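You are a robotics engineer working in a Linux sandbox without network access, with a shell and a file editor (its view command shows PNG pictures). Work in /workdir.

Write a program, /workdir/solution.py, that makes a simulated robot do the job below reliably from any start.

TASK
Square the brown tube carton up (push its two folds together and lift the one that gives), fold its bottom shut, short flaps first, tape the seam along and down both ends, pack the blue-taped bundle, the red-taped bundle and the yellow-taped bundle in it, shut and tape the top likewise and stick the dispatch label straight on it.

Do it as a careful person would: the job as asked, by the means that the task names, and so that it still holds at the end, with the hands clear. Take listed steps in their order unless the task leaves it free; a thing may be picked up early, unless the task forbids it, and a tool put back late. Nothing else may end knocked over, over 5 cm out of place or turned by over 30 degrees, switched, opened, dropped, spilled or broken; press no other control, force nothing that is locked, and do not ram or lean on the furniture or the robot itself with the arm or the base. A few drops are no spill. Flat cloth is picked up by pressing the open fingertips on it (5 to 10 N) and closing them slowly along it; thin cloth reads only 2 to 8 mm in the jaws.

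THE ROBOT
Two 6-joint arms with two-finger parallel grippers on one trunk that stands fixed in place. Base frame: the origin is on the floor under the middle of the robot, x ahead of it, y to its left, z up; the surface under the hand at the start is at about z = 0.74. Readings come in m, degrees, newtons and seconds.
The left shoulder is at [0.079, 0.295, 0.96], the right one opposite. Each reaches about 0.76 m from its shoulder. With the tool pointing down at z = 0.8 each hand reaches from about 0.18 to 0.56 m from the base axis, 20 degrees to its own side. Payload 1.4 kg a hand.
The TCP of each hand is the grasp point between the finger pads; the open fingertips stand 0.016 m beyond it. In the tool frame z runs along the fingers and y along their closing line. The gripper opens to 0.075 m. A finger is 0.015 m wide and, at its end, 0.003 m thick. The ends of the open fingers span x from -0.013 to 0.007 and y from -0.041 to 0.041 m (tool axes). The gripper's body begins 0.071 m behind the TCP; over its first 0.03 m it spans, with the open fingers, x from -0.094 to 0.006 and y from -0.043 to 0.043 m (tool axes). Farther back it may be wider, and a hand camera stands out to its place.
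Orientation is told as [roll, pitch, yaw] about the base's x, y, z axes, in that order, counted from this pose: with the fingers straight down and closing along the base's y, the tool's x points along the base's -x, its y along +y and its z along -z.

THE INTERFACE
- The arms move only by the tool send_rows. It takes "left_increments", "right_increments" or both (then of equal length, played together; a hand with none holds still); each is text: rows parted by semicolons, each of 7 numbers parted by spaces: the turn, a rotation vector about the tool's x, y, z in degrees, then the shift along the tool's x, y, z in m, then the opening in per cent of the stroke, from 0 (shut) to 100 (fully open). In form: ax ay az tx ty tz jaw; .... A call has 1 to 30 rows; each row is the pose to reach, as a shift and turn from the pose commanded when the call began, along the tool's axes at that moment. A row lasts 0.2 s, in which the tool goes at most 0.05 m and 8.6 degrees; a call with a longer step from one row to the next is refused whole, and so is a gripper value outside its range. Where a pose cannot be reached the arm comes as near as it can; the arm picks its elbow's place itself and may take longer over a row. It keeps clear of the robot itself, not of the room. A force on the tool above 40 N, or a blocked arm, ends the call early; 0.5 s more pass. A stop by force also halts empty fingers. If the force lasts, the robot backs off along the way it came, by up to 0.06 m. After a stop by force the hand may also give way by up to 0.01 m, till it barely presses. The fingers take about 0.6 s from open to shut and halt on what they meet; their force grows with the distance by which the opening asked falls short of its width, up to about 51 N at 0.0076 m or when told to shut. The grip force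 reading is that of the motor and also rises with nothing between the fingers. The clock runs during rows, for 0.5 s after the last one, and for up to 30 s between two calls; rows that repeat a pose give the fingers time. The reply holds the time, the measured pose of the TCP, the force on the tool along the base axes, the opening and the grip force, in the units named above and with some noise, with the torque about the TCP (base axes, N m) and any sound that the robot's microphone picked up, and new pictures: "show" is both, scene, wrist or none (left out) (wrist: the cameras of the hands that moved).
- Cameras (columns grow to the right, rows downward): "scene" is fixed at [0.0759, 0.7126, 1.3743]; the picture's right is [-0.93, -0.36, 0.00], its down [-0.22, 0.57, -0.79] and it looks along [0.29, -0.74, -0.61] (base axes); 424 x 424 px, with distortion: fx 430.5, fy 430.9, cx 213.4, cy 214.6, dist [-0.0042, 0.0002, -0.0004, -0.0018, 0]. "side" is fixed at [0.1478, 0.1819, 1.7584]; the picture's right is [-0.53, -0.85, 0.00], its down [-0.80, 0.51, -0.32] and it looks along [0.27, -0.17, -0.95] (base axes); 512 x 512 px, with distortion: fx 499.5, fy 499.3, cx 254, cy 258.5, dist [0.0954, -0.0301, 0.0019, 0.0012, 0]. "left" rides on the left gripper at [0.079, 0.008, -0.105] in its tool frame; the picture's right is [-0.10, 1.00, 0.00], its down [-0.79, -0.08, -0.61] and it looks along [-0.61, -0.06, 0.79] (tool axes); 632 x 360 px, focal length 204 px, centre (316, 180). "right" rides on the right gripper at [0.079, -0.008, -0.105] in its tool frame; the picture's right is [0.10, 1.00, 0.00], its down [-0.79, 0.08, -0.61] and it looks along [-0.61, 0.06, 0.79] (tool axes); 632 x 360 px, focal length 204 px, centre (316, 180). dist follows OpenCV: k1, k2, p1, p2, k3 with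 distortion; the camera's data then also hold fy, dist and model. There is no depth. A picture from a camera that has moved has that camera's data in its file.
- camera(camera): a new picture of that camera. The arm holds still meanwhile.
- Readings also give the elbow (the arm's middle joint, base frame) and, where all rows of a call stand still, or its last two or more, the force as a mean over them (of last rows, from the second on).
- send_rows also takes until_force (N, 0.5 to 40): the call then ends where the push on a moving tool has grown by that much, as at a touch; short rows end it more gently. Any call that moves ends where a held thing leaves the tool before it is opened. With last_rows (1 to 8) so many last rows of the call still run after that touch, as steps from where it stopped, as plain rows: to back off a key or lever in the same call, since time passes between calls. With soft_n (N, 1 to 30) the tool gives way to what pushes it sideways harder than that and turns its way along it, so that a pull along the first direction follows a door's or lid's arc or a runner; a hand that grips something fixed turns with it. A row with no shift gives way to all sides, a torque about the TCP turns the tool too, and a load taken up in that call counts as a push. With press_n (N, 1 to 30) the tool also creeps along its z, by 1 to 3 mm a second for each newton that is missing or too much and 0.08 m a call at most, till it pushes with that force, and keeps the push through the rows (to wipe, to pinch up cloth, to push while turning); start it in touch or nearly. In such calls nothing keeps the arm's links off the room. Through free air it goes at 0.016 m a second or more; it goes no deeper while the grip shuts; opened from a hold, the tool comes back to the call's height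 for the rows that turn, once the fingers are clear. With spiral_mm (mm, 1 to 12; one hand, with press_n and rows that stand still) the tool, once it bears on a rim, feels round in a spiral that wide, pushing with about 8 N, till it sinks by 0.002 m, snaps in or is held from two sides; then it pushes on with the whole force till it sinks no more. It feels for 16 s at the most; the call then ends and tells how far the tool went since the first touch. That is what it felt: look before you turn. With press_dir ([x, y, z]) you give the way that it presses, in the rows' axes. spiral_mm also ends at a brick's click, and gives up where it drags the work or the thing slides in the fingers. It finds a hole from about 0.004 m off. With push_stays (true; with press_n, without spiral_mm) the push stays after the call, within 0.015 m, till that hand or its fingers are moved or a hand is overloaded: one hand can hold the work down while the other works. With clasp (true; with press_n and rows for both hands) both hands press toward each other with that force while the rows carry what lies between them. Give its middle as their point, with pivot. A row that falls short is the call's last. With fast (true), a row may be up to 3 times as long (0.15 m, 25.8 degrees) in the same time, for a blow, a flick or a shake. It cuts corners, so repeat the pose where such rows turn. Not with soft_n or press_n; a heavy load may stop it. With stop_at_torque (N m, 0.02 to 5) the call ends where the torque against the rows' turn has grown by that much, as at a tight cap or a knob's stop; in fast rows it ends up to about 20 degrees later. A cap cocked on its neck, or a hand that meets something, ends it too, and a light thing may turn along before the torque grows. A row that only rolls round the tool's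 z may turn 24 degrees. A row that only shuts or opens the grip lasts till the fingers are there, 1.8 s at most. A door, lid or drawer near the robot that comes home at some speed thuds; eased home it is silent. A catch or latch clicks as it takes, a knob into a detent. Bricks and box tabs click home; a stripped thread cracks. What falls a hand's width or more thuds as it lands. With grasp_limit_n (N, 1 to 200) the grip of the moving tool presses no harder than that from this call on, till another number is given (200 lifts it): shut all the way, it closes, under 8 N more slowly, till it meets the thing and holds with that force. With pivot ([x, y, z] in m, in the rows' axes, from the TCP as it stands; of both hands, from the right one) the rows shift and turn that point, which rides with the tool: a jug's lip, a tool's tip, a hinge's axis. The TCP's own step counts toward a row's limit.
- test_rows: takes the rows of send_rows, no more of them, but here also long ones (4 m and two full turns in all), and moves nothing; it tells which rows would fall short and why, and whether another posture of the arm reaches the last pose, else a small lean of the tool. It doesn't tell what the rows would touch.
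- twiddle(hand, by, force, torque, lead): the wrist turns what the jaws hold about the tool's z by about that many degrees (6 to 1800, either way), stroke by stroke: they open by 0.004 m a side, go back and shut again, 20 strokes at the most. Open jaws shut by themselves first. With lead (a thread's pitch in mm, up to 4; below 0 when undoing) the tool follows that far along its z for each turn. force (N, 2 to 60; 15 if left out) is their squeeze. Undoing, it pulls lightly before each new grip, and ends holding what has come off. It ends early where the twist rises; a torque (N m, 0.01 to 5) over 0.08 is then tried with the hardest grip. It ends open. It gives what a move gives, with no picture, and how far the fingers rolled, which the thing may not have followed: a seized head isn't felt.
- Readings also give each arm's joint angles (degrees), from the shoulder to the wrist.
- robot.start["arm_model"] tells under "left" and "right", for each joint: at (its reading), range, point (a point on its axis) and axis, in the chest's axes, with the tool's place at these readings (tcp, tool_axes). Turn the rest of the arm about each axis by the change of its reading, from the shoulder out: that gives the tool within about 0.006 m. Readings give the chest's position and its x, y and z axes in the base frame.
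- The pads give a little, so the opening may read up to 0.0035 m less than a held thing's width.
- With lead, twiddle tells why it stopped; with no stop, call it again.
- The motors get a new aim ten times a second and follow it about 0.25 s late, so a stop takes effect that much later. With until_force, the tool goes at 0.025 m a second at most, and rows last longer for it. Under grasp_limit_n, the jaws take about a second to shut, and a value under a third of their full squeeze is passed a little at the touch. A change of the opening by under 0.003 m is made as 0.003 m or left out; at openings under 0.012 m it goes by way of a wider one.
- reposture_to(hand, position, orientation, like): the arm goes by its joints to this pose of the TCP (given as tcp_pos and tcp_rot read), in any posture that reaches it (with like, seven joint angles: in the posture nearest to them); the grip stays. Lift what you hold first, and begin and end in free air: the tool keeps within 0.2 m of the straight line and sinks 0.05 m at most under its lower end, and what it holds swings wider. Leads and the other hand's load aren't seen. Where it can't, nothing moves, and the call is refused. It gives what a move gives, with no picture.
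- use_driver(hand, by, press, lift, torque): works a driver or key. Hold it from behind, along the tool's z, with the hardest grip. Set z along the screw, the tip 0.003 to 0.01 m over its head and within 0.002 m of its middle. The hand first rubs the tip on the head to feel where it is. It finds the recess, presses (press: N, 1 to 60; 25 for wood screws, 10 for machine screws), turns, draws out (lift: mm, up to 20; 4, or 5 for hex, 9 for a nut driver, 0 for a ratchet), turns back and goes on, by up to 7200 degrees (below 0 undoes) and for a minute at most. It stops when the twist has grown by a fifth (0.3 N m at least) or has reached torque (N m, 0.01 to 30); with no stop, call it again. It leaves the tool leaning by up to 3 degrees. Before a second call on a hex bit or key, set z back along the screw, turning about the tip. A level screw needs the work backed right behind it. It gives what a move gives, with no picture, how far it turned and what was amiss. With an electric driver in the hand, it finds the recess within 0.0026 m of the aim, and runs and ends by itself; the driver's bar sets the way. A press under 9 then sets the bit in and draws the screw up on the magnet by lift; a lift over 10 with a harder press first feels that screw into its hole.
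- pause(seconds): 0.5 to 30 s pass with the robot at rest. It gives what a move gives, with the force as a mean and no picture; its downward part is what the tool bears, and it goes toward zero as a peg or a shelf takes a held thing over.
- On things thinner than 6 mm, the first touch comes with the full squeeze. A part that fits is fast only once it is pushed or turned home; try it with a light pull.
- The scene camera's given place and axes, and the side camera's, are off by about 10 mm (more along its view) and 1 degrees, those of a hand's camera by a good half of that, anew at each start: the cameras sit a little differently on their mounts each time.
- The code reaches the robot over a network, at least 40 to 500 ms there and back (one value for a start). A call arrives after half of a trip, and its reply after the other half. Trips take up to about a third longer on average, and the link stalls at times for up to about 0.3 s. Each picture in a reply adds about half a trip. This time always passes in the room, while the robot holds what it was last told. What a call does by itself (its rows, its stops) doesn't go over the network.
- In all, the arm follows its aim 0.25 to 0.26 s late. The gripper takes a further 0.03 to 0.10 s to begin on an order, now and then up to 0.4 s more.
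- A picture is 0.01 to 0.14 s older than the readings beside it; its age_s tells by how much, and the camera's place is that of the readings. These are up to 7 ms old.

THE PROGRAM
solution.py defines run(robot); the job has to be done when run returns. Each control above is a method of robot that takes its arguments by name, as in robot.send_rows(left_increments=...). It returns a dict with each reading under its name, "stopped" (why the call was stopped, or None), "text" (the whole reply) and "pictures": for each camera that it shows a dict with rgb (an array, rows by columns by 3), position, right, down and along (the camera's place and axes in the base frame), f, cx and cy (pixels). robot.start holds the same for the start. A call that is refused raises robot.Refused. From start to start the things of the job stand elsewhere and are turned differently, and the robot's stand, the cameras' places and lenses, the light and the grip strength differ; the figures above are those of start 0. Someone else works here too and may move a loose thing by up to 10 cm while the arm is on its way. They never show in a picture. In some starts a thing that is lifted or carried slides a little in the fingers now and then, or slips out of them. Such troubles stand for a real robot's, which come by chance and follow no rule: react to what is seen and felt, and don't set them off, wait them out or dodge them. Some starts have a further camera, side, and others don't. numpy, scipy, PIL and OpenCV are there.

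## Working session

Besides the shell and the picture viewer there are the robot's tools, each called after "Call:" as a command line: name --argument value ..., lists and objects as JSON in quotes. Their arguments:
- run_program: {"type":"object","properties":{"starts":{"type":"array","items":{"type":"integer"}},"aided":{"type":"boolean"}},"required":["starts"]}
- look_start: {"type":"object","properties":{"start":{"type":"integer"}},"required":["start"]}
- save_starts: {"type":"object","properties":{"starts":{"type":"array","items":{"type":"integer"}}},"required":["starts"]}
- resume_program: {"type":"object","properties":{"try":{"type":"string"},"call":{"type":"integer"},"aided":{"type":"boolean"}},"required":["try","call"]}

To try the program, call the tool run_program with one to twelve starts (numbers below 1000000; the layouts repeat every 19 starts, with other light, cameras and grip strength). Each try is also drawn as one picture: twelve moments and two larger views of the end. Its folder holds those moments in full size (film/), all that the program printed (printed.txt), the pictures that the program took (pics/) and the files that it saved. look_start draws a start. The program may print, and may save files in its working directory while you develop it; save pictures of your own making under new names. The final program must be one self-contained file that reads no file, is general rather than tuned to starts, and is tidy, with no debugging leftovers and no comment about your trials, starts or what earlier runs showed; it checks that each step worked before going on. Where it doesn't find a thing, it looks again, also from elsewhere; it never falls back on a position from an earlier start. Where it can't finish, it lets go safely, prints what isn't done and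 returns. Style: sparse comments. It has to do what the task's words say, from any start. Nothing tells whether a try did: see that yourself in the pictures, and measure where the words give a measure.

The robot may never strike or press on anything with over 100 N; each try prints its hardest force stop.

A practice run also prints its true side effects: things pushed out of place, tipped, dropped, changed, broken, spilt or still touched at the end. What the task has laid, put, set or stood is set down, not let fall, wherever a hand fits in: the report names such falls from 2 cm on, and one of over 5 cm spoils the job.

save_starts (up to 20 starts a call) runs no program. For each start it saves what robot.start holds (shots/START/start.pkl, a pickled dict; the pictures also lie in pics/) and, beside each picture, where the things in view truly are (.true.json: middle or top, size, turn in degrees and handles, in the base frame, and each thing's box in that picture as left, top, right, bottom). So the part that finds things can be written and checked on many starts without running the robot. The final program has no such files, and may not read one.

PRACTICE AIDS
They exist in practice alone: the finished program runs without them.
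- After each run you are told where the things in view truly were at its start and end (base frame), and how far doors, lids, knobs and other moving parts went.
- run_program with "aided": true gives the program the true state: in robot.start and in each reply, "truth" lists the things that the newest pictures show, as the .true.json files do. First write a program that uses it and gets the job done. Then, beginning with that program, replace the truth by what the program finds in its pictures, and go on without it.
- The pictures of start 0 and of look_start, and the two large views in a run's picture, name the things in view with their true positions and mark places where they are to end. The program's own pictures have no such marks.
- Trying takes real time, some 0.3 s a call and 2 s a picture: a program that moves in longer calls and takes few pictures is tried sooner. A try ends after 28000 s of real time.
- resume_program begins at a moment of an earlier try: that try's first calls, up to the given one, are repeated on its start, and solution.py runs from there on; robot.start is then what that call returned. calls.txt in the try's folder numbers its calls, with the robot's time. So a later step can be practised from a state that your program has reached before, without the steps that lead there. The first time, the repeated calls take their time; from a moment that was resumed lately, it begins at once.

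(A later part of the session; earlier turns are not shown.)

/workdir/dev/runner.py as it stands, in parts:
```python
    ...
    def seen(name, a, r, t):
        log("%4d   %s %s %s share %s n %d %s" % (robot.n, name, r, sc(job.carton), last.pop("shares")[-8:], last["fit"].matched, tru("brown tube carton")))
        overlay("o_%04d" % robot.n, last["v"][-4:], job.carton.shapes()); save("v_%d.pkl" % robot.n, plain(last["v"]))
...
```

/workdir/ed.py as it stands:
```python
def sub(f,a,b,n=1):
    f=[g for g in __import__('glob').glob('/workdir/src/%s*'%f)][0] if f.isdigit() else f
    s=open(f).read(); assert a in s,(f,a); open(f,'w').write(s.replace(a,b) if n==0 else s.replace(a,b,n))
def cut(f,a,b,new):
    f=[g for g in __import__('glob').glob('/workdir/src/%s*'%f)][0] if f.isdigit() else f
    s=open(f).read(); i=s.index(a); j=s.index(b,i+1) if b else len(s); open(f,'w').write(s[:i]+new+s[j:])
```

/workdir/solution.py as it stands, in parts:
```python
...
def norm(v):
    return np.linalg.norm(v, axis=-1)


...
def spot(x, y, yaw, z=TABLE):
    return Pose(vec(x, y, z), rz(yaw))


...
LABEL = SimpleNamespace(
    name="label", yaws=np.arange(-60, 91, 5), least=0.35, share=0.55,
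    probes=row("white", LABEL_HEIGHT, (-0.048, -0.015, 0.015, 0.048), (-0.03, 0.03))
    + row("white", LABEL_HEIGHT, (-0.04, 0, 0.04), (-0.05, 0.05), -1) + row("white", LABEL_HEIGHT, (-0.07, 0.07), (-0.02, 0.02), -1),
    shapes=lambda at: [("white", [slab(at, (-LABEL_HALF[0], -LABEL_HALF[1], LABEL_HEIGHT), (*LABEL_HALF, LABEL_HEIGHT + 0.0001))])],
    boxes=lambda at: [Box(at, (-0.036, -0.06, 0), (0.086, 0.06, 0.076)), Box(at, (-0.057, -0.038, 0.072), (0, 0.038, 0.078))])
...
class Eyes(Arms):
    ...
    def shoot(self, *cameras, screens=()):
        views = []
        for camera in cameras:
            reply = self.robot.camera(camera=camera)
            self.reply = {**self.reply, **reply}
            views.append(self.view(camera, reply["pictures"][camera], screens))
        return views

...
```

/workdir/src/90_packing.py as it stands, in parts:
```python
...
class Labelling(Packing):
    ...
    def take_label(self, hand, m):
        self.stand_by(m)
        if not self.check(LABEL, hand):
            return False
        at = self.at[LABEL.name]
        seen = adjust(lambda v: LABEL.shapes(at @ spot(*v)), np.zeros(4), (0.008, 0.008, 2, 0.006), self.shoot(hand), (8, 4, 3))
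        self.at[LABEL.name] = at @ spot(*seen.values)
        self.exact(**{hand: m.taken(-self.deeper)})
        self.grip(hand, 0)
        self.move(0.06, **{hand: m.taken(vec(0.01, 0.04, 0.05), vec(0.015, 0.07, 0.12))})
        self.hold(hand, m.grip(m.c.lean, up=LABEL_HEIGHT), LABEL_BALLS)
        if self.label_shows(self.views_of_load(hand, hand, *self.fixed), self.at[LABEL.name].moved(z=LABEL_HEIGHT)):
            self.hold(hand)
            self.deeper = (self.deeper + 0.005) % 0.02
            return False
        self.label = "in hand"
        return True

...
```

```bash
cd /workdir && cat src/80_closing.py
```

```text
# ---------------------------------------------------------------- folding the flaps

FOLDING_SPOTS = dict(x=(0.28, 0.39, 0.58), y=(-0.2, 0.02, 0.25), yaw=(65, 97, 125))
TAPING_SPOTS = dict(x=(0.28, 0.44, 0.62), y=(-0.32, -0.04, 0.25), yaw=(100, 145, 185))


class Folding(Opening):
    @plan(swing=(-20, 0, 20), lean=(66, 72, 76), along=(-0.02, 0, 0.02))
    def creasing(self, carton, k, c):
        hand, R = "left" if k else "right", carton.wall(k).R @ aim(c.swing, c.lean)

        def edge(angle):
            return with_point(EDGE, carton.flap(k, angle) @ vec(0, c.along, FLAP - 0.002), R)

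        arm = self.stance(hand, edge(column(0, 0, 40, 80)).moved(z=column(0.04, 0, 0, 0)))
        ease = least(self.ease(arm), 10 + self.ease(arm, avoid=[*carton.walls(), carton.leaf(1), carton.leaf(3)]))
        return SimpleNamespace(ease=ease, hand=hand, edge=edge, ready={hand: (edge(carton.flaps[k]).moved(z=0.04), 0)})

    def crease(self, k):
        """From across the carton, the fingers' sloping edge bears down on a short flap, which slides inward along it."""
        m = self.prepare(self.creasing, k)
        hand, first = m.hand, self.carton.flaps[k]
        angles = np.linspace(first, 82, 9)
        down = m.edge(angles)
        self.move(0.1, **{hand: m.edge(first).moved(z=0.008)})
        self.move(0.05, **{hand: pushing(hand, down, np.interp(angles - first, (0, 10, 35), (3, 5, 7))[:, None] * down.R[:, 0], EDGE)})
        jammed = norm(self.felt(hand, EDGE)) > 11
        self.move(0.1, **{hand: [m.edge(vec(65, 45, 25)), m.edge(10).moved(z=0.04)]})
        if jammed:
            self.leaning = {1: -3, 3: -3}
            raise Trouble("a short flap has caught on a long one")
        self.bend(**{OTHER[hand]: 52})
        self.review([hand], *self.guesses())

    def bend(self, **angles):
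        self.place(self.carton.but(flaps=[angles.get(name, angle) for name, angle in zip(SIDES, self.carton.flaps)]))

    # ------------------------------------------------------------ the long flaps, pinched

    def pinching(self, carton, k, hand, c, last):
        side, first = 1 if (k == 3) == (hand == "left") else -1, carton.flaps[k]
        astride = np.clip((SPAN[k] + 0.012 - c.along - 0.045 * sin(c.lean)) / 0.008, 0, 1)
        rise = astride * np.maximum(0, 0.037 - 0.045 * cos(c.lean))

        def grip(angle, at=carton.at, off=0.0):
            """Right off, the fingers are past the flap's end or else over its edge."""
            return pinch(carton.but(at=at).flap(k, angle), side * c.along, 0.058 + off * rise, -side, c.lean).along(z=-0.045 * off)

        arm = self.stance(hand, grip(first + column(0, 0, 0.5, 1) * (last - first), off=column(1, 0, 0, 0)), 20)
        ease = self.ease(arm, avoid=[carton.leaf(4 - k)], touch=[*carton.walls(), carton.leaf(0), carton.leaf(2)])
        return SimpleNamespace(ease=ease, k=k, hand=hand, grip=grip, ready={hand: (grip(first, off=1), 40)})

    def roll(self, m, angles, down):
        self.move(0.05, 20, **{m.hand: pushing(m.hand, m.grip(vec(*angles), self.carton.at), -np.reshape(down, (-1, 1)) * UP)})
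        if not 0.001 < self.width(m.hand) < 0.008:
            raise Trouble("the flap is not in the fingers")

    def nip(self, m):
        self.move(0.06, **{m.hand: m.grip(self.carton.flaps[m.k])})
        self.grip(m.hand, 0)
        self.roll(m, [self.carton.flaps[m.k]], 0)

    def leave(self, m, angle):
        self.move(0.05, 20, **{m.hand: m.grip(angle, self.carton.at)})
        self.grip(m.hand, 30)
        self.move(0.08, **{m.hand: m.grip(angle, self.carton.at, 1)})
        self.bend(**{SIDES[m.k]: angle})
        self.review([m.hand], *self.guesses())

    @plan(lean=(40, 74, 95), along=(0.07, 0.088, 0.1), swing=(-8, 0, 18), last=(56, 75, 75))
    def trapping(self, carton, c):
        def across(angle, lean, out=0.0):
            return with_point(LENS, carton.flap(2, angle).moved(z=CARD) @ vec(0.002 + out, -0.015, 0.058), carton.frame.R @ aim(c.swing, lean))

        m = self.pinching(carton, 3, "left", c, c.last)
        m.across, m.away = across, across(90, 46).moved(*np.moveaxis(toward(carton.at, column(0, -0.05), column(0.015, 0.03), column(0.03, 0.1)), -1, 0))
        right = self.stance("right", across(column(40, 70, 100, 100), column(72, 78, 40, 40), column(0.035, 0, 0, 0)))
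        m.ease = least(m.ease, 8 + self.ease(self.stance("left", m.grip(column(0, 0, 0, 40))), right), self.ease(self.stance("right", m.away)))
        m.ready["right"] = (across(carton.flaps[2] - 8, 72, 0.03), 0)
        return m

    def trap(self):
        """The right hand holds both short flaps down, with its tip and its camera, while the left rolls the far flap over them."""
        m = self.prepare(self.trapping)
        self.nip(m)
        angles, leans, forces = np.array([(40, 72, 0), (55, 75, 3), (70, 78, 4), (85, 78, 4), (90, 62, 4), (95, 46, 5), (100, 40, 5)], float).T
        self.move(0.05, 20, right=pushing("right", m.across(angles, leans), -forces[:, None] * self.carton.flap(2, angles).R[..., 0], LENS))
        self.roll(m, np.linspace(self.carton.flaps[3], 40, 5), 7)
        self.move(0.1, right=m.away)
        self.roll(m, (*np.linspace(48, m.c.last, 4), m.c.last, 50, 42), (7, 8, 9, 9, 9, 5, 2.5))
        self.bend(left=86, right=86)
        self.leave(m, 32)

    @plan(lean=(20, 74, 95), along=(0.04, 0.088, 0.1), last=(56, 68, 68))
    def rolling(self, carton, k, hand, c):
        return self.pinching(carton, k, hand, c, c.last)

    def roll_in(self, k, hand):
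        m = self.prepare(self.rolling, k, hand)
        self.nip(m)
        self.roll(m, (*np.linspace(self.carton.flaps[k], m.c.last, 8), m.c.last, 50, 40), (6, 8, *[9] * 7, 5, 2))
        self.leave(m, 30)

    @plan(lean=(-10, 45, 85), along=(-0.02, 0.05, 0.09))
    def spreading(self, carton, k, hand, c):
        m = self.pinching(carton, k, hand, c, -30)
        arm = self.stance(hand, m.grip(carton.flaps[k], off=column(1, 0.5, 0)), 40)
        m.ease = least(m.ease, self.ease(arm, avoid=[carton.leaf(0), carton.leaf(2)]))
        return m

    def spread(self, k, hand):
        """Bends a long flap outward, out of the short flaps' way."""
        m = self.prepare(self.spreading, k, hand)
        self.leaning[k] += 5
        self.nip(m)
        self.roll(m, (0, -10, -20, -30, -30, -15), (3, 5, 7, 7, 7, 3))
        self.leave(m, -5)

    @plan(lean=(10, 74, 95), along=(0.03, 0.088, 0.1))
    def hauling(self, carton, k, hand, goal, c):
        angle = 48 * (carton.flaps[k] > 15)
        m, on_way = self.pinching(carton, k, hand, c, angle), carton.but(at=carton.at.blend(goal, column(0.25, 0.5, 0.75, 1)))
        arms = self.stance(hand, m.grip(angle, on_way.at)), self.stance(hand, m.grip(carton.flaps[k], goal, column(0, 1)), 30)
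        m.ease, m.angle = least(m.ease, *map(self.ease, arms), self.room(on_way.bulk(0.06)), self.support(on_way.bulk()) + 25), angle
        return m

    def haul(self, k, hand, goal):
        """Takes the carton along by a flap; an open tube would be drawn askew, so it is carried."""
        m = self.prepare(self.hauling, k, hand, goal)
        lifted = not m.angle and not self.carton.sealed
        self.nip(m)
        for _ in range(3):
            at = self.carton.at
            far, turned = at.gap(goal)
            if far < 0.008 and turned < 2.5:
                break
            pull = 5.0 * self.carton.sealed * unit(goal.p - at.p) * min(1.0, far / 0.01) + (1.0 if lifted else -2.5) * UP
            on_way = m.grip(m.angle, at.blend(goal, np.linspace(0, 1, 9))).moved(z=0.015 * lifted)
            self.move(0.06, 20, **{hand: pushing(hand, on_way, pull)})
            self.place(self.carton.but(at=goal))
            self.roll(m, [m.angle], 0 if lifted else 2.5)
            grip, tool, angle = goal.inv() @ m.grip(m.angle, goal), self.tool(hand), self.carton.flaps[k]
            yaw = (tool @ grip.inv()).yaw
            self.place(self.carton.but(at=spot(*(tool.p - rz(yaw) @ grip.p)[:2], yaw)))
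            self.bend(**{SIDES[k]: m.angle})
            if not self.inspect([hand], 1.5):
                raise Trouble("the carton has not followed")
            self.bend(**{SIDES[k]: angle})
        self.leave(m, self.carton.flaps[k])

    def stands_well(self, uses, enough=5, **ranges):
        """Tells whether the open carton's spot suits these uses; if not, hauls it to a better one."""
        eases = {(k, hand): self.best(self.hauling, self.carton, k, hand, self.carton.at).ease for k in (3, 1) for hand in HANDS}
        k, hand = (3, "left") if eases[3, "left"] > 5 else max(eases, key=eases.get)
        return self.well_placed(uses, enough, self.hauling, self.haul, k, hand, **ranges)

    @plan(along=(-0.06, 0, 0.06, 2), left_swing=(-88, 45, 88, 1), right_swing=(-88, 45, 88, 1), left_lean=(15, 40, 70), right_lean=(15, 40, 70))
    def flattening(self, carton, c):
        def tip(hand, share, out=0.0):
            k, along, R = (3, c.along, aim(180 + c.left_swing, c.left_lean)) if hand == "left" else (1, -c.along, aim(180 + c.right_swing, c.right_lean))
            flap = carton.flap(k, carton.flaps[k] + share * (90 - carton.flaps[k]))
            return with_point(TIP, flap @ vec(0.005 + out, along, 0.052), carton.wall(k).R @ R), -flap.R[..., 0]

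        arms = [self.stance(hand, tip(hand, column(0, 0, 1), column(0.025, 0, 0))[0]) for hand in HANDS]
        return SimpleNamespace(ease=self.ease(*arms, touch=carton.boxes()), tip=tip, ready={hand: (tip(hand, 0, 0.025)[0], 0) for hand in HANDS})

    def flatten(self):
        """Pressed right down from both sides at once, the long flaps spring back less far."""
        m = self.prepare(self.flattening)
        shares, forces = column(0, 0.2, 0.4, 0.6, 0.8, 1, 1, 1, 0.7, 0.45, 0.3), column(0, 2.5, 5, 7, 8, 10, 13, 13, 5, 1.5, 0)
        paths = {hand: m.tip(hand, shares) for hand in HANDS}
        self.move(0.05, **{hand: [pushing(hand, pose, forces[..., None] * inward), m.tip(hand, 0.3, 0.035)[0]] for hand, (pose, inward) in paths.items()})
        self.bend(near=50, far=50)
        self.review(HANDS, *self.guesses())

    def folding_uses(self, carton):
        creased = carton.but(at=carton.at.turned(rz(0 if carton.sealed else -5)), flaps=CREASED)
        return [(self.creasing, carton, 2), (self.creasing, carton, 0), (self.trapping, creased)]


# ---------------------------------------------------------------- taping

NOSE = ROLLER + GUN_MIDDLE * UP
GUN_UPRIGHT = np.array([[-1.0, 0, 0], [0, 0, 1], [0, 1, 0]])

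# Where the roller's axis is when it touches an end wall or the top, and how far down the ends it goes.
END, TOP, LOWEST = LENGTH / 2 + CARD + 0.012, CARD / 2 + 0.012, -0.058

# The roller's way: place along the seam, height, the gun's tilt, and the push along and down. It rounds the edges lightly.
ONTO_THE_END = [(-END - 0.015, LOWEST, 75, 0, 0), (-END, LOWEST, 75, 1, 0), (-END, LOWEST, 75, 5.2, 0), (-END, -0.033, 75, 5.2, 0)]
OFF_THE_END = [(-END, -0.033, 75, 1, 0), (-END - 0.015, -0.033, 75, 0, 0)]
UP_THE_END = [(-END, -0.015, 75, 5.2, 0)]
ABOVE_THE_TOP = [(-END, -0.014, 75, 1, 0), (-END, 0.009, 75, 0, 0), (-0.128, TOP + 0.004, 75, 0, 0), (-0.114, TOP + 0.004, 74, 0, 0)]
ONTO_THE_TOP = [(-0.11, TOP, 73, 0, 1), (-0.105, TOP, 73, 0, 7.5), (-0.065, TOP, 72, 0, 7.5), (-0.025, TOP, 70, 0, 7.5)]
ALONG_THE_TOP = [(0.02, TOP, 60, 0, 7.5), (0.06, TOP, 48, 0, 7.5), (0.095, TOP, 38, 0, 7.5)]
OVER_THE_EDGE = [(0.109, TOP, 35, 0, 7), (0.109, TOP, 35, 0, 1), (0.133, TOP + 0.002, 32, 0, 0), (END + 0.008, 0.004, 30, 0, 0), (END + 0.008, -0.012, 30, 0, 0)]
ROUND_THE_EDGE = [(END, -0.012, 30, -1, 0), (END, -0.014, 30, -5.7, 0), (END, -0.026, 30, -5.7, 0)]
DOWN_THE_END = [(END, LOWEST, 30, -5.7, 0)]
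CUTTING = [(END, LOWEST, tilt, -5, 0) for tilt in (44, 52, 58, 64)]

# The joints' friction sets the roller this far aside where it turns toward the top or the last end.
DRIFT = 0.0045

# The left fingers gather the long flaps: their height, their push and their opening. They brace a share of their push against the roller's.
GATHERING = [(0.062, 0, 100), (0.045, 6, 100), (0.035, 9, 75), (0.025, 11, 58), (0.015, 11, 45), (0.008, 11, 35)]
BRACE = 0.13
GUN_SPOTS = dict(x=(0.22, 0.75), y=(-0.65, 0.0), yaw=(-60, 150))
GUN_LEANS = (-18, -9, 0, 10)


def gun_grip(backward, lean, along=-0.061):
    return Pose(vec(along, -0.017, GUN_MIDDLE - 0.006), aim(180 * backward, lean))


class Taping(Folding):
    @plan(along=(-0.14, -0.075, -0.07, 8), lean=(-10, 10, 50))
    def turning(self, at, goal, c):
        grip, on_way = gun_grip(False, c.lean, c.along), at.blend(goal, column(0, 0, 0.33, 0.66, 1, 1))
        arm = self.stance("right", on_way.moved(z=column(0.05, 0, 0, 0, 0, 0.05)) @ grip, GUN.jaw)
        boxes = GUN.boxes(at.blend(goal, column(0.33, 0.66, 1)))
        clear = [8 + 1000 * self.carton.bulk(FLAP).distance(box.points((3, 2, 1))).min(-1) for box in boxes]
        ease = least(self.ease(arm, avoid=self.boxes["carton"], without=[GUN.name]) + 5, *clear, *[self.room(box, [GUN.name]) for box in boxes],
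                     self.support(Box(on_way, (-0.03, -0.04, 0), (0.09, 0.05, 0))),
                     2 * self.stance("right", at @ grip, GUN.jaw).gap(Box(at, (-0.02, -0.043, 0), (0.09, 0.064, 0.056))) - 6)
        return SimpleNamespace(ease=ease, grip=grip, ready={"right": ((at @ grip).moved(z=0.05), GUN.jaw)})

    @plan(lean=(GUN_LEANS[0], 0, GUN_LEANS[-1]))
    def wielding(self, at, later, c):
        grip = gun_grip(True, c.lean)
        arm = self.stance("right", at.moved(z=column(0.08, 0)) @ grip, GUN.jaw)
        ease = least(self.ease(arm, avoid=self.boxes["carton"], without=[GUN.name]), np.interp(c.lean, GUN_LEANS, later))
        return SimpleNamespace(ease=ease, grip=grip, ready={"right": ((at @ grip).moved(z=0.06), GUN.jaw)})

    def turn_gun(self, goal):
        """Draws the gun along the table by its handle."""
        grip = self.grasp(GUN, self.turning, goal).grip
        at = self.at[GUN.name]
        self.hold("right", grip, GUN.balls, GUN.weight / 3)
        self.move(0.05, 20, right=at.blend(goal, np.linspace(0, 1, 5)) @ grip)
        self.hold("right")
        self.exact(0.003, right=goal @ grip)
        self.lay(GUN, goal)

    def gun_spot(self, uses, yaw):
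        wished = (*self.at[GUN.name].p[:2], yaw)
        return self.best_spot(uses, **{name: (low, wish, high) for (name, (low, high)), wish in zip(GUN_SPOTS.items(), wished)})

    def bring_gun(self, goal):
        """Where one draw will not do, it takes two."""
        at = self.at[GUN.name]
        direct = self.best(self.turning, at, goal).ease
        if direct < 0:
            halfway, ease = self.gun_spot(lambda via: [(self.turning, at, via), (self.turning, via, goal)], at.yaw)
            if ease > direct + 3:
                self.turn_gun(halfway)
        self.turn_gun(goal)

    def take_gun(self):
        """Taping needs the hand the other way round on the handle than the gun's place allows, so it is turned first."""
        at, later = self.at[GUN.name], [self.best(self.taping, self.carton, lean=lean).ease for lean in GUN_LEANS]
        ease = self.best(self.wielding, at, later).ease
        if ease < min(6, max(later) - 4):
            goal, better = self.gun_spot(lambda goal: [(self.turning, at, goal), (self.wielding, goal, later)], 65)
            if better < 0:
                goal, better = self.gun_spot(lambda goal: [(self.turning, goal, goal), (self.wielding, goal, later)], 65)
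            if better > ease + 4:
                self.bring_gun(goal)
        self.lift(GUN, self.wielding, later)

    @plan(lean=(-12, 0, 12), astride_at=(0.05, 0.06, 0.085), astride_swing=(-25, 0, 25), astride_lean=(30, 40, 72),
          aside_at=(-0.05, 0.01, 0.04), aside_off=(0.02, 0.02, 0.045), aside_swing=(-25, 30, 85), aside_lean=(15, 35, 72))
    def taping(self, carton, c):
        frame, grip = carton.frame, self.grips.get(GUN.name) or gun_grip(True, c.lean)
        usual = self.grips.get(GUN.name) or gun_grip(True, np.mean(c.lean))
        held = np.column_stack([usual.inv() @ GUN.balls[:, :3], GUN.balls[:, 3]])

        def gun(x, z, tilt, y=0.0):
            return frame @ with_point(NOSE, vec(x, y, np.maximum(z, LOWEST + 0.006 * carton.sealed)), ry(-np.asarray(tilt)) @ GUN_UPRIGHT) @ grip

        def astride(z):
            off_middle = FLAP * (sin(carton.flaps[3]) - sin(carton.flaps[1])) / 2 * np.clip(z / 0.045, 0, 1)
            return frame @ with_point(TIP, vec(c.astride_at, off_middle, z), aim(180 + c.astride_swing, c.astride_lean))

        def aside(z, out=0.0):
            return frame @ with_point(TIP, vec(c.aside_at, -np.maximum(c.aside_off, out), z), aim(90 + c.aside_swing, c.aside_lean))

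        def orders_apart(holding, way, slant):
            x, z, tilt, along, down = [column(*values) for values in zip(*way)]
            right = strained("right", solve("right", gun(x, z, tilt))[0], toward(carton.at, along, 0, -down), usual.inv() @ NOSE)
            left = Stance("left", strained("left", solve("left", holding)[0], column(8, 16)[..., None, None] * toward(carton.at, slant, 0, -1)), 35)
            return *Stance("right", right, 29).apart(left), *left.gap(TRUNK[0])

        early = self.stance("right", gun(column(-0.175, -END, -0.122, -0.03), column(0, LOWEST, TOP, TOP), column(75, 75, 72, 70)), 29, held)
        late = self.stance("right", gun(column(-0.03, 0.04, 0.1, END, END, END + 0.035), column(TOP, TOP, TOP, LOWEST, LOWEST, -0.05), column(70, 55, 35, 30, 57, 57)), 29, held)
        ease = least(self.ease(early, self.stance("left", astride(column(0.09, 0.005, 0.005, 0.03)), 50)),
                     self.ease(late, self.stance("left", aside(column(0.04, 0.04, 0, 0, 0, 0), column(0.085, 0.085, 0, 0, 0, 0)))),
                     *orders_apart(astride(0.005), ONTO_THE_END[-1:] + ONTO_THE_TOP[-1:], 0),
                     *orders_apart(aside(0), OVER_THE_EDGE[:2] + ROUND_THE_EDGE[1:2] + DOWN_THE_END + CUTTING[1:2], BRACE))
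        return SimpleNamespace(ease=ease, gun=gun, astride=astride, aside=aside, roller=grip.inv() @ NOSE,
                               ready={"right": (gun(-0.175, 0, 75), 0), "left": (astride(0.09), 100)})

    def pressed(self, m, way):
        x, z, tilt, along, down = np.array(way, float).T
        y = np.where(np.hypot(along, down) > 2, *self.trim[::-1]) - self.off_seam
        return pushing("right", m.gun(x, z, tilt, y), toward(self.carton.at, self.firmness * along, 0, -down), m.roller)

    def draw(self, m, way, speed=0.035):
        """Leads the roller along a way, steering out its sideways error. Gives the sounds: tape rips as it is laid, and snaps when cut or torn.

        An uncut strip would drag the carton along, so a stop does not end the way."""
        self.sounds = []
        for k, step in enumerate(way):
            hold = norm(self.felt("left"))
            try:
                self.move(speed, 15, right=self.pressed(m, [step]))
            except Trouble:
                self.stops += 1
                if self.stops > 4 or not self.holds(GUN):
                    raise
                self.settle(*HANDS)
                if hold > 3:
                    self.bear_down("left", max(3, 0.8 * hold), self.pressed(m, way[k:]))
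                continue
            error = (self.carton.frame.inv() @ self.tool("right") @ m.roller)[1] + self.off_seam
            self.trim[int(np.hypot(*step[3:]) > 2)] -= np.clip(0.6 * error, -0.006, 0.006)
        return self.sounds

    def sight_gun(self):
        """How far to the side of its reckoned place the left camera, looking along the seam, sees the gun."""
        views, gun, frame = self.views_of_load("right", "left"), self.tool("right") @ self.grips[GUN.name].inv(), self.carton.frame
        roll = adjust(lambda v: GUN.shapes(gun.moved(*v)), np.zeros(3), (0.008,) * 3, views, (14, 7, 4, 3))
        seam = frame.inv() @ self.fit(self.carton, views, 1, (8, 5, 3)).carton.frame @ vec(-END, 0, 0)
        return np.clip(roll.values @ frame.R[:, 1] - seam[1], -0.012, 0.012) if roll.matched > 12 else 0.0

    def follow(self, m, axis, touched):
        """Takes the carton to be where the roller touches it: it may have slid, and the reckoning is a little off."""
        error = (self.carton.frame.inv() @ self.tool("right") @ m.roller)[axis] - touched
        self.place(self.carton.but(at=self.carton.at.along(*np.clip(error, -0.012, (0.05, 0, 0.012)) * np.eye(3)[axis])))
        return self.suited(self.taping, self.carton, m.c)

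    def straddle(self, step, *given, **paths):
        """A step of the left hand is tried twice: the flaps may slip out from between its fingers, which stops a move but does no harm."""
        try:
            step(*given, **paths)
        except Trouble:
            self.settle("left")
            step(*given, **paths)

    def tape(self):
        """The left hand holds the long flaps down, then the carton, while the right draws the gun up, along and down."""
        self.take_gun()
        self.lay_tape()

    def start_strip(self, m):
        """The tape takes only where the roller is well in line with the seam."""
        seen = self.off_seam
        for self.off_seam in (seen, seen + 0.009, seen - 0.009):
            sounds = self.draw(m, ONTO_THE_END[:2]) + self.draw(m, ONTO_THE_END[2:], 0.022)
            if "rip" in sounds:
                return sounds
            self.draw(m, OFF_THE_END)
        self.firmness = min(1.3, self.firmness + 0.1)
        raise Trouble("the tape does not take")

    def lay_tape(self):
        m, hold = self.prepare(self.taping), 14 if self.carton.sealed else 20
        self.check_grip(GUN)
        m = self.suited(self.taping, self.carton, m.c)
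        self.off_seam, self.trim, self.stops = self.sight_gun(), np.zeros(2), 0
        for z, down, jaw in GATHERING if min(self.carton.flaps[1::2]) < 78 else [(0.012, 0, 35), (0.003, 5, 35)]:
            self.straddle(self.move, 0.05, jaw={"left": jaw}, left=pushing("left", m.astride(z), -down * UP))
        self.straddle(self.bear_down, "left", hold, self.pressed(m, ONTO_THE_END), toward(self.carton.at, -BRACE))
        foot, up = self.start_strip(m), self.draw(m, UP_THE_END, 0.02)
        m = self.follow(m, 0, -END)
        top = self.draw(m, ABOVE_THE_TOP[:1])
        self.straddle(self.bear_down, "left", 12, self.pressed(m, ABOVE_THE_TOP + ONTO_THE_TOP))
        top += self.draw(m, ABOVE_THE_TOP[1:])
        self.trim -= DRIFT
        top += self.draw(m, ONTO_THE_TOP)
        self.straddle(self.move, 0.1, left=[m.astride(0.01), m.astride(0.05)])
        self.straddle(self.move, 0.15, jaw={"left": 0}, left=m.aside(0.04, 0.085))
        self.place(self.carton.but(flaps=SHUT))
        self.inspect(["left"])
        top += self.draw(self.suited(self.taping, self.carton, m.c), ALONG_THE_TOP)
        m = self.follow(m, 2, TOP)
        self.straddle(self.move, 0.1, left=[m.aside(0.025), m.aside(0.008), pushing("left", m.aside(0.002), -4 * UP)])
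        self.straddle(self.bear_down, "left", hold, self.pressed(m, OVER_THE_EDGE + ROUND_THE_EDGE + DOWN_THE_END + CUTTING), toward(self.carton.at, BRACE))
        top += self.draw(m, OVER_THE_EDGE)
        self.trim[0] -= DRIFT
        down, tail = self.draw(m, ROUND_THE_EDGE, 0.03), self.draw(m, DOWN_THE_END, 0.02)
        cut = any("snap" in self.draw(m, [step]) for step in CUTTING)
        self.draw(m, [(END, LOWEST, 52, 0, 0), (END + 0.035, LOWEST + 0.01, 57, 0, 0)])
        self.move(0.2, left=[m.aside(0.005), m.aside(0.05)])
        self.place(self.carton.but(at=spot(*self.carton.at.p[:2], self.carton.at.yaw)))
        laid = [part.count("rip") >= pieces for part, pieces in ((foot + up, 2), (top, 8), (down + tail, 2))]
        self.strip_whole = cut and all(laid) and "snap" not in up + top + down
        self.rest("left")
        self.lay(GUN, self.at[GUN.name])
        self.review(["left"], *self.guesses())
        if not self.taped():
            self.firmness = min(1.3, self.firmness + 0.1)
            raise Trouble("the tape does not run along the seam and down both ends")

    def taped(self):
        return self.strip_whole and min(self.carton.flaps) > 78

    def shut(self):
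        left, near, right, far = self.carton.flaps
        if min(left, right) < 70:
            k = 2 if right < 25 else 0 if left < 25 else None
            leaning = [n for n, allowed in self.leaning.items() if self.carton.flaps[n] > allowed]
            if k is not None and leaning and max(near, far) < 25:
                hand = max(HANDS, key=lambda hand: self.best(self.spreading, self.carton, leaning[0], hand).ease)
                if self.stands_well(lambda carton: [(self.spreading, carton, leaning[0], hand)], 0, **FOLDING_SPOTS):
                    self.spread(leaning[0], hand)
            elif k is not None and far < 15:
                if self.stands_well(lambda carton: [(self.creasing, carton, k)], 0, **FOLDING_SPOTS):
                    self.crease(k)
            elif self.stands_well(lambda carton: [(self.trapping, carton)], 2, **FOLDING_SPOTS):
                self.trap()
        elif min(near, far) < 15:
            k = 1 if near < far else 3
            hand = max(HANDS, key=lambda hand: self.best(self.rolling, self.carton, k, hand).ease)
            if self.stands_well(lambda carton: [(self.rolling, carton, k, hand)], 2, **FOLDING_SPOTS):
                self.roll_in(k, hand)
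        elif self.stands_well(lambda carton: [(self.taping, carton), (self.flattening, carton)], 5, **TAPING_SPOTS):
            self.flatten() if sin(near) + sin(far) < 1.38 else self.tape()

    def folding_spot(self, lying, hand, *more):
        def uses(at):
            upright = Carton(at, 90, OPEN, lying.sealed)
            return [*self.folding_uses(upright), (self.standing, lying, hand, at), *[(method, upright) for method in more]]

        return self.best_spot(uses, **FOLDING_SPOTS)

    def raise_up(self, *more):
        if self.carton.corner < 68:
            return self.open_up()
        hand = "right" if self.best(self.grasping, self.carton, "right").ease > 5 else max(HANDS, key=lambda hand: self.best(self.grasping, self.carton, hand).ease)
        self.stand(hand, self.folding_spot(self.carton, hand, *more)[0])

    def stand_up(self, *more):
        self.persist(lambda: not isinstance(self.carton, Lying), lambda: self.raise_up(*more))

    def close(self):
        self.strip_whole, self.firmness = False, 1.1 if self.carton.sealed else 1.0
        self.leaning = dict.fromkeys((1, 3), 6.5 if self.carton.sealed else 3.4)
        self.persist(self.taped, self.shut, 8)
```

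```bash
cd /workdir && cat > e1.py <<'EOF'
from ed import *
sub('90', "np.zeros(4), (0.008, 0.008, 2, 0.006), self.shoot(hand), (8, 4, 3))", "np.zeros(4), (0.02, 0.02, 4, 0.02), self.shoot(hand), (14, 8, 4, 3))")
sub('90', "        self.at[LABEL.name] = at @ spot(*seen.values)\n", "        if seen.share > 0.5 and norm(seen.values[:2]) < 0.02:\n            self.at[LABEL.name] = at @ spot(*seen.values)\n")
EOF
./py e1.py && grep -n "def take_label" -A 10 src/90_packing.py && python3 go.py 'ALL' && wc -l solution.py && cat dev/runner.py | head -80
```

```text
148:    def take_label(self, hand, m):
149-        self.stand_by(m)
150-        if not self.check(LABEL, hand):
151-            return False
152-        at = self.at[LABEL.name]
153-        seen = adjust(lambda v: LABEL.shapes(at @ spot(*v)), np.zeros(4), (0.02, 0.02, 4, 0.02), self.shoot(hand), (14, 8, 4, 3))
154-        if seen.share > 0.5 and norm(seen.values[:2]) < 0.02:
155-            self.at[LABEL.name] = at @ spot(*seen.values)
156-        self.exact(**{hand: m.taken(-self.deeper)})
157-        self.grip(hand, 0)
158-        self.move(0.06, **{hand: m.taken(vec(0.01, 0.04, 0.05), vec(0.015, 0.07, 0.12))})
2654 solution.py
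import traceback, os, re
def sp(P): return "(%.3f %.3f %.1f)" % (*P.p[:2], P.yaw)
def sc(c): return "%s%s c%.0f f%s" % (type(c).__name__[0], sp(c.at), c.corner, np.round(c.flaps).astype(int))
def tru(name):
    t = TRUTH.get(name); return "" if not t else "true(%.3f %.3f %.3f %.1f)" % (*t["centre"], t["yaw"])
BEFORE = {}
def changes():
    out = []
    for n, t in sorted(TRUTH.items()):
        if "now" in t and "back wall" not in n and "right wall" not in n: k, v = "".join(w[0] for w in n.split()[3:5]), np.array([t["now"]]); lim = 1.5
        elif "yaw" in t and "inside" not in n and "leaflet" not in n: k, v = n.split()[-1][:3] if "bundle" not in n else n[0], np.array([*np.multiply(t["centre"], 1000), 2 * t["yaw"]]); lim = 2
        else: continue
        if k not in BEFORE or np.abs(BEFORE[k] - v).max() > lim:
            BEFORE[k] = v; out.append(k + ("%.0f" % v[0] if len(v) == 1 else "(%.0f %.0f %.0f %.0f)" % (*v[:3], v[3] / 2)))
    return " ".join(out)
def overlay(name, views, shapes):
    ims = []
    for v in views:
        im = np.uint8(np.clip((v.raw * v.gain)[..., ::-1], 0, 255)).copy()
        for col, sol in shapes:
            s = outline(v, sol)
            if len(s):
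                for p in v.project(between(np.vstack(sol), s)): cv2.circle(im, tuple(np.round(p).astype(int)), 1, (0, 255, 0), -1)
        ims.append(cv2.resize(im, None, fx=360 / im.shape[0], fy=360 / im.shape[0]))
    cv2.imwrite(name + ".jpg", np.hstack(ims))
def instrument(job, robot):
    cls = type(job); last = {}
    def wrap_(name, before=None, after=None):
        f = getattr(cls, name)
        def g(self, *a, **k):
            if before: before(name, a, k)
            t = time.process_time()
            try: r = f(self, *a, **k)
            except Trouble as e:
                if not getattr(e, "seen", 0): log("%4d  TROUBLE in %s: %s" % (robot.n, name, str(e)[:60])); e.seen = 1
                raise
            if after: after(name, a, r, time.process_time() - t)
            return r
        setattr(cls, name, g)
    def checkpoint(name, a, k):
        log("%4d %s %s  t=%.0f" % (robot.n, name.upper(), " ".join(sp(x) if isinstance(x, Pose) else getattr(x, "name", str(x)[:20]) for x in a), robot.t))
        save("ck_%d.pkl" % robot.n, state_of(job))
    def shot(name, a, r, t): last.setdefault("v", []).extend(r)
    def fresh(name, a, k): last["v"] = []
    def fitted(name, a, r, t): last["fit"] = r; last.setdefault("shares", []).append(float(round(r.share, 2)))
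    def seen(name, a, r, t):
        log("%4d   %s %s %s share %s n %d %s" % (robot.n, name, r, sc(job.carton), last.pop("shares")[-8:], last["fit"].matched, tru("brown tube carton")))
        overlay("o_%04d" % robot.n, last["v"][-4:], job.carton.shapes()); save("v_%d.pkl" % robot.n, plain(last["v"]))
    def checked(name, a, r, t):
        n = {"label": "dispatch label", "tape gun": "blue tape gun"}.get(a[0].name, a[0].name.replace(" ", "-taped "))
        log("%4d   %s %s %s %s %s" % (robot.n, name, a[0].name, r, sp(job.at[a[0].name]), tru(n)))
        overlay("o_%04d" % robot.n, last["v"][-4:], a[0].shapes(job.at[a[0].name]))
    def gripped(name, a, r, t):
        th = a[0]; at = job.tool(th.hand) @ job.grips[th.name].inv(); n = {"tape gun": "blue tape gun"}.get(th.name, th.name.replace(" ", "-taped "))
        log("%4d   grip %s %s share %.2f n %d est %s %s tilt %s" % (robot.n, th.name, np.round(r.values * (1000, 1000, 1000, 1, 1, 1), 1), r.share, r.matched, np.round(at @ vec(0, 0, 0.029 if th is GUN else 0.0175), 3), tru(n), TRUTH.get(n, {}).get("tilt")))
        overlay("o_%04d" % robot.n, last["v"][-4:], th.shapes(at))
    def result(name, a, r, t): log("%4d   %s %s" % (robot.n, name, sp(r) if isinstance(r, Pose) else (np.round(r.values, 3), round(r.share, 2)) if hasattr(r, "values") else r), tru("dispatch label") if "label" in name else "")
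    adjust_ = adjust
    def adjusted(*a, **k): r = adjust_(*a, **k); last["fits"] = last.get("fits", [])[-4:] + [r]; return r
    globals()["adjust"] = adjusted; check_grip = cls.check_grip
    def regripped(self, th, *h):
        try: return check_grip(self, th, *h)
        except Trouble:
            log("%4d   fits %s" % (robot.n, [(np.round(r.values * (1000, 1000, 1000, 1, 1, 1))[::2].tolist(), round(float(r.share), 2), int(r.matched)) for r in last["fits"] if len(r.values) == 6])); save("v_%d.pkl" % robot.n, plain(last["v"])); save("ck_%d.pkl" % robot.n, state_of(job)); raise
    cls.check_grip = regripped
    wrap_("check_grip", fresh, gripped)
    for name in ("taped", "sight_gun", "shows_inside", "label_shows", "label_in_hand"): wrap_(name, None, result)
    def planned(name, a, r, t): log("%4d   plan %s %.0f [%s] %.1fs" % (robot.n, a[0].__name__, r.ease, " ".join("%s=%.3g" % kv for kv in vars(r.c).items() if kv[0] != "ease"), t))
    def spotted(name, a, r, t): log("%4d   spot %s %.0f %.1fs" % (robot.n, sp(r[0]), r[1], t))
    send = cls.send
    def told(self, rows, again=2, **o):
        count = len(next(iter(rows.values()))); step = (CHUNK if last.get("drawing") or not TAPE_ONLY else 0) or count
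        for i in range(0, count, step):
            try: send(self, {h: r[i:i + step] for h, r in rows.items()}, again, **o, **(dict(show=SHOW) if CHUNK and SHOW and not last.get("going") else {}))
            finally:
                for th in (GUN, *BUNDLES):
                    t = TRUTH.get({"tape gun": "blue tape gun"}.get(th.name, th.name.replace(" ", "-taped ")))
                    if th.name not in self.grips or not t or t["n"] != robot.n: last.pop(th.name, 0) if th.name not in self.grips else 0; continue
                    p = 1000 * (self.tool(th.hand).inv() @ np.array(t["centre"])); w = 1000 * self.width(th.hand)
                    p0, w0 = last.setdefault(th.name, (p, w))
```

Call:
run_program --starts '[35,36,37,38,39,40,41,45,46,47,49,52]' --aided true

```text
start 35: the program ran to its end; ended at 1342 s after 810 calls; force stops 0; side effects: none; picture: runs/141_start35/film.png
truly, at the start (base frame, m): brown tube carton middle [0.417, -0.134, 0.742], turned -90.0 degrees; blue-taped bundle middle [0.507, 0.038, 0.758], turned 95.0 degrees; brown tube carton inside top [0.372, -0.134, 0.823], turned -90.0 degrees; red-taped bundle middle [0.532, 0.106, 0.758], turned -89.0 degrees; yellow-taped bundle middle [0.55, 0.195, 0.758], turned 77.0 degrees; dispatch label middle [0.654, -0.363, 0.815], turned -109.0 degrees; brown tube carton front bottom flap middle [0.326, -0.134, 0.742], turned to 0.0 degrees (shut 90.0, open 0.0); brown tube carton back bottom flap middle [0.325, -0.294, 0.751], turned to 0.0 degrees (shut 90.0, open 0.0); brown tube carton left bottom flap middle [0.33, -0.094, 0.748], turned to 0.0 degrees (shut 90.0, open 0.0); brown tube carton back wall middle [0.416, -0.294, 0.751], turned to 178.0 degrees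 (shut 90.0, open 0.0); brown tube carton left wall middle [0.417, -0.094, 0.748], turned to 2.0 degrees (shut 90.0, open 0.0); brown tube carton front top flap middle [0.508, -0.134, 0.742], turned to 0.0 degrees (shut 90.0, open 0.0); brown tube carton back top flap middle [0.508, -0.294, 0.751], turned to 0.0 degrees (shut 90.0, open 0.0); brown tube carton left top flap middle [0.505, -0.094, 0.748], turned to 0.0 degrees (shut 90.0, open 0.0); label feeder middle [0.679, -0.371, 0.777], turned -109.0 degrees; blue tape gun middle [0.493, -0.548, 0.769], turned 5.0 degrees
truly, at the end (base frame, m): brown tube carton middle [0.408, -0.1, 0.792], turned 150.0 degrees; dispatch label middle [0.42, -0.062, 0.845], turned -120.0 degrees; blue tape gun middle [0.497, -0.548, 0.769], turned 5.0 degrees; brown tube carton front top flap middle [0.428, -0.065, 0.843], turned to 90.2 degrees (shut 90.0, open 0.0); brown tube carton left top flap middle [0.519, -0.07, 0.839], turned to 89.9 degrees (shut 90.0, open 0.0); brown tube carton right wall middle [0.344, 0.032, 0.792], turned to 89.8 degrees (shut 90.0, open 0.0); brown tube carton front bottom flap middle [0.428, -0.065, 0.742], turned to 90.0 degrees (shut 90.0, open 0.0); brown tube carton right top flap middle [0.379, 0.012, 0.839], turned to 89.9 degrees (shut 90.0, open 0.0)
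truly, parts that move: brown tube carton front bottom flap turns from 90 (shut) to 0 (open) degrees: 0 at the start, -12.8 to 90.3 on the way, 90 at the end; brown tube carton back bottom flap turns from 90 (shut) to 0 (open) degrees: 0 at the start, -8.9 to 90.3 on the way, 90 at the end; brown tube carton left bottom flap turns from 90 (shut) to 0 (open) degrees: 0 at the start, -0.2 to 127.6 on the way, 89.7 at the end; brown tube carton back wall turns from 90 (shut) to 0 (open) degrees: 178 at the start, 64.2 to 178 on the way, 90.2 at the end; brown tube carton left wall turns from 90 (shut) to 0 (open) degrees: 2 at the start, 2 to 115.8 on the way, 89.8 at the end; brown tube carton front top flap turns from 90 (shut) to 0 (open) degrees: 0 at the start, -4.4 to 90.3 on the way, 90.2 at the end; brown tube carton back top flap turns from 90 (shut) to 0 (open) degrees: 0 at the start, -1.5 to 90.3 on the way, 90.1 at the end; brown tube carton left top flap turns from 90 (shut) to 0 (open) degrees: 0 at the start, -2.9 to 103.2 on the way, 89.9 at the end

start 36: the program ran to its end; ended at 1102 s after 752 calls; force stops 0; side effects: none; picture: runs/141_start36/film.png
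truly, at the start (base frame, m): brown tube carton middle [0.36, -0.09, 0.742], turned -90.0 degrees; blue-taped bundle middle [0.376, 0.097, 0.758], turned -97.0 degrees; brown tube carton inside top [0.315, -0.09, 0.823], turned -90.0 degrees; red-taped bundle middle [0.348, 0.184, 0.758], turned 96.0 degrees; yellow-taped bundle middle [0.426, 0.324, 0.758], turned 135.0 degrees; dispatch label middle [0.585, -0.3, 0.815], turned -90.0 degrees; brown tube carton front bottom flap middle [0.269, -0.09, 0.742], turned to 0.0 degrees (shut 90.0, open 0.0); brown tube carton left bottom flap middle [0.273, -0.05, 0.748], turned to 0.0 degrees (shut 90.0, open 0.0); brown tube carton left wall middle [0.36, -0.05, 0.748], turned to 2.0 degrees (shut 90.0, open 0.0); brown tube carton back bottom flap middle [0.269, -0.25, 0.751], turned to 0.0 degrees (shut 90.0, open 0.0); brown tube carton back wall middle [0.36, -0.25, 0.751], turned to 178.0 degrees (shut 90.0, open 0.0); brown tube carton front top flap middle [0.451, -0.09, 0.742], turned to 0.0 degrees (shut 90.0, open 0.0); brown tube carton left top flap middle [0.447, -0.05, 0.748], turned to 0.0 degrees (shut 90.0, open 0.0); brown tube carton back top flap middle [0.451, -0.25, 0.751], turned to 0.0 degrees (shut 90.0, open 0.0); label feeder middle [0.611, -0.3, 0.777], turned -90.0 degrees; blue tape gun middle [0.393, -0.498, 0.769], turned 5.0 degrees
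truly, at the end (base frame, m): brown tube carton middle [0.32, 0.042, 0.792], turned 93.0 degrees; blue-taped bundle middle [0.359, 0.041, 0.765], turned -177.0 degrees; red-taped bundle middle [0.404, 0.586, 0.758], turned 74.0 degrees; yellow-taped bundle middle [0.408, 0.678, 0.758], turned -106.0 degrees; dispatch label middle [0.585, -0.3, 0.815], turned -90.0 degrees; brown tube carton front top flap middle [0.321, 0.042, 0.884], turned to 1.2 degrees (shut 90.0, open 0.0); brown tube carton right top flap middle [0.396, 0.167, 0.88], turned to 0.8 degrees (shut 90.0, open 0.0); brown tube carton back top flap middle [0.483, 0.05, 0.884], turned to 1.0 degrees (shut 90.0, open 0.0); brown tube carton right wall middle [0.396, 0.168, 0.792], turned to 89.8 degrees (shut 90.0, open 0.0); brown tube carton left top flap middle [0.408, -0.076, 0.88], turned to -1.5 degrees (shut 90.0, open 0.0); blue tape gun middle [0.354, -0.472, 0.769], turned 40.0 degrees; brown tube carton front bottom flap middle [0.361, 0.044, 0.742], turned to 90.1 degrees (shut 90.0, open 0.0); brown tube carton right bottom flap middle [0.398, 0.127, 0.745], turned to 89.8 degrees (shut 90.0, open 0.0); brown tube carton back wall middle [0.483, 0.05, 0.792], turned to 90.2 degrees (shut 90.0, open 0.0); brown tube carton left wall middle [0.408, -0.075, 0.792], turned to 89.8 degrees (shut 90.0, open 0.0); brown tube carton back bottom flap middle [0.443, 0.048, 0.742], turned to 90.0 degrees (shut 90.0, open 0.0)
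truly, parts that move: brown tube carton front bottom flap turns from 90 (shut) to 0 (open) degrees: 0 at the start, -1.3 to 90.3 on the way, 90.1 at the end; brown tube carton left bottom flap turns from 90 (shut) to 0 (open) degrees: 0 at the start, 0 to 129.9 on the way, 89.8 at the end; brown tube carton left wall turns from 90 (shut) to 0 (open) degrees: 2 at the start, 2 to 119.4 on the way, 89.8 at the end; brown tube carton back bottom flap turns from 90 (shut) to 0 (open) degrees: 0 at the start, -8.8 to 90.3 on the way, 90 at the end; brown tube carton back wall turns from 90 (shut) to 0 (open) degrees: 178 at the start, 60.6 to 178 on the way, 90.2 at the end; brown tube carton front top flap turns from 90 (shut) to 0 (open) degrees: 0 at the start, -5.4 to 4.3 on the way, 1.2 at the end; brown tube carton left top flap turns from 90 (shut) to 0 (open) degrees: 0 at the start, -2.4 to 3 on the way, -1.5 at the end; brown tube carton back top flap turns from 90 (shut) to 0 (open) degrees: 0 at the start, -1.3 to 1.7 on the way, 1 at the end
TROUBLE pack the blue bundle is nowhere to be seen

start 37: the program ran to its end; ended at 1249 s after 735 calls; force stops 0; side effects: none; picture: runs/141_start37/film.png
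truly, at the start (base frame, m): brown tube carton middle [0.362, -0.19, 0.742], turned -74.0 degrees; blue-taped bundle middle [0.498, 0.016, 0.758], turned 1.0 degrees; brown tube carton inside top [0.319, -0.203, 0.823], turned -74.0 degrees; red-taped bundle middle [0.367, 0.262, 0.758], turned -99.0 degrees; yellow-taped bundle middle [0.265, 0.121, 0.758], turned -70.0 degrees; dispatch label middle [0.605, -0.357, 0.815], turned -72.0 degrees; brown tube carton left bottom flap middle [0.267, -0.176, 0.748], turned to 0.0 degrees (shut 90.0, open 0.0); brown tube carton left wall middle [0.351, -0.151, 0.748], turned to 2.0 degrees (shut 90.0, open 0.0); brown tube carton front bottom flap middle [0.275, -0.216, 0.742], turned to 0.0 degrees (shut 90.0, open 0.0); brown tube carton back bottom flap middle [0.32, -0.369, 0.751], turned to 0.0 degrees (shut 90.0, open 0.0); brown tube carton back wall middle [0.407, -0.343, 0.751], turned to 178.0 degrees (shut 90.0, open 0.0); brown tube carton left top flap middle [0.435, -0.127, 0.748], turned to 0.0 degrees (shut 90.0, open 0.0); brown tube carton front top flap middle [0.45, -0.164, 0.742], turned to 0.0 degrees (shut 90.0, open 0.0); brown tube carton back top flap middle [0.495, -0.318, 0.751], turned to 0.0 degrees (shut 90.0, open 0.0); blue tape gun middle [0.343, -0.548, 0.769], turned 5.0 degrees; label feeder middle [0.63, -0.349, 0.777], turned -72.0 degrees
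truly, at the end (base frame, m): brown tube carton middle [0.341, -0.182, 0.792], turned 131.0 degrees; dispatch label middle [0.365, -0.148, 0.845], turned -137.0 degrees; blue tape gun middle [0.343, -0.546, 0.769], turned 6.0 degrees; brown tube carton front top flap middle [0.372, -0.155, 0.843], turned to 90.2 degrees (shut 90.0, open 0.0); brown tube carton left top flap middle [0.456, -0.188, 0.839], turned to 89.9 degrees (shut 90.0, open 0.0); brown tube carton left wall middle [0.483, -0.219, 0.792], turned to 89.8 degrees (shut 90.0, open 0.0); brown tube carton front bottom flap middle [0.372, -0.155, 0.742], turned to 90.0 degrees (shut 90.0, open 0.0); brown tube carton back top flap middle [0.433, -0.1, 0.843], turned to 90.1 degrees (shut 90.0, open 0.0); brown tube carton right top flap middle [0.349, -0.067, 0.839], turned to 89.9 degrees (shut 90.0, open 0.0); brown tube carton right wall middle [0.322, -0.036, 0.792], turned to 89.8 degrees (shut 90.0, open 0.0); label feeder middle [0.63, -0.349, 0.777], turned -72.0 degrees; brown tube carton back wall middle [0.464, -0.073, 0.792], turned to 90.2 degrees (shut 90.0, open 0.0)
truly, parts that move: brown tube carton left bottom flap turns from 90 (shut) to 0 (open) degrees: 0 at the start, -0.1 to 107.6 on the way, 89.7 at the end; brown tube carton left wall turns from 90 (shut) to 0 (open) degrees: 2 at the start, 2 to 120.4 on the way, 89.8 at the end; brown tube carton front bottom flap turns from 90 (shut) to 0 (open) degrees: 0 at the start, -1.5 to 90.3 on the way, 90 at the end; brown tube carton back bottom flap turns from 90 (shut) to 0 (open) degrees: 0 at the start, -9 to 90.3 on the way, 90 at the end; brown tube carton back wall turns from 90 (shut) to 0 (open) degrees: 178 at the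 start, 59.6 to 178 on the way, 90.2 at the end; brown tube carton left top flap turns from 90 (shut) to 0 (open) degrees: 0 at the start, -3.1 to 104 on the way, 89.9 at the end; brown tube carton front top flap turns from 90 (shut) to 0 (open) degrees: 0 at the start, -5.2 to 90.3 on the way, 90.2 at the end; brown tube carton back top flap turns from 90 (shut) to 0 (open) degrees: 0 at the start, -3.9 to 90.3 on the way, 90.1 at the end

start 38: the program ran to its end; ended at 2021 s after 1218 calls; force stops 1, the hardest at 40 N; side effects: none; picture: runs/141_start38/film.png
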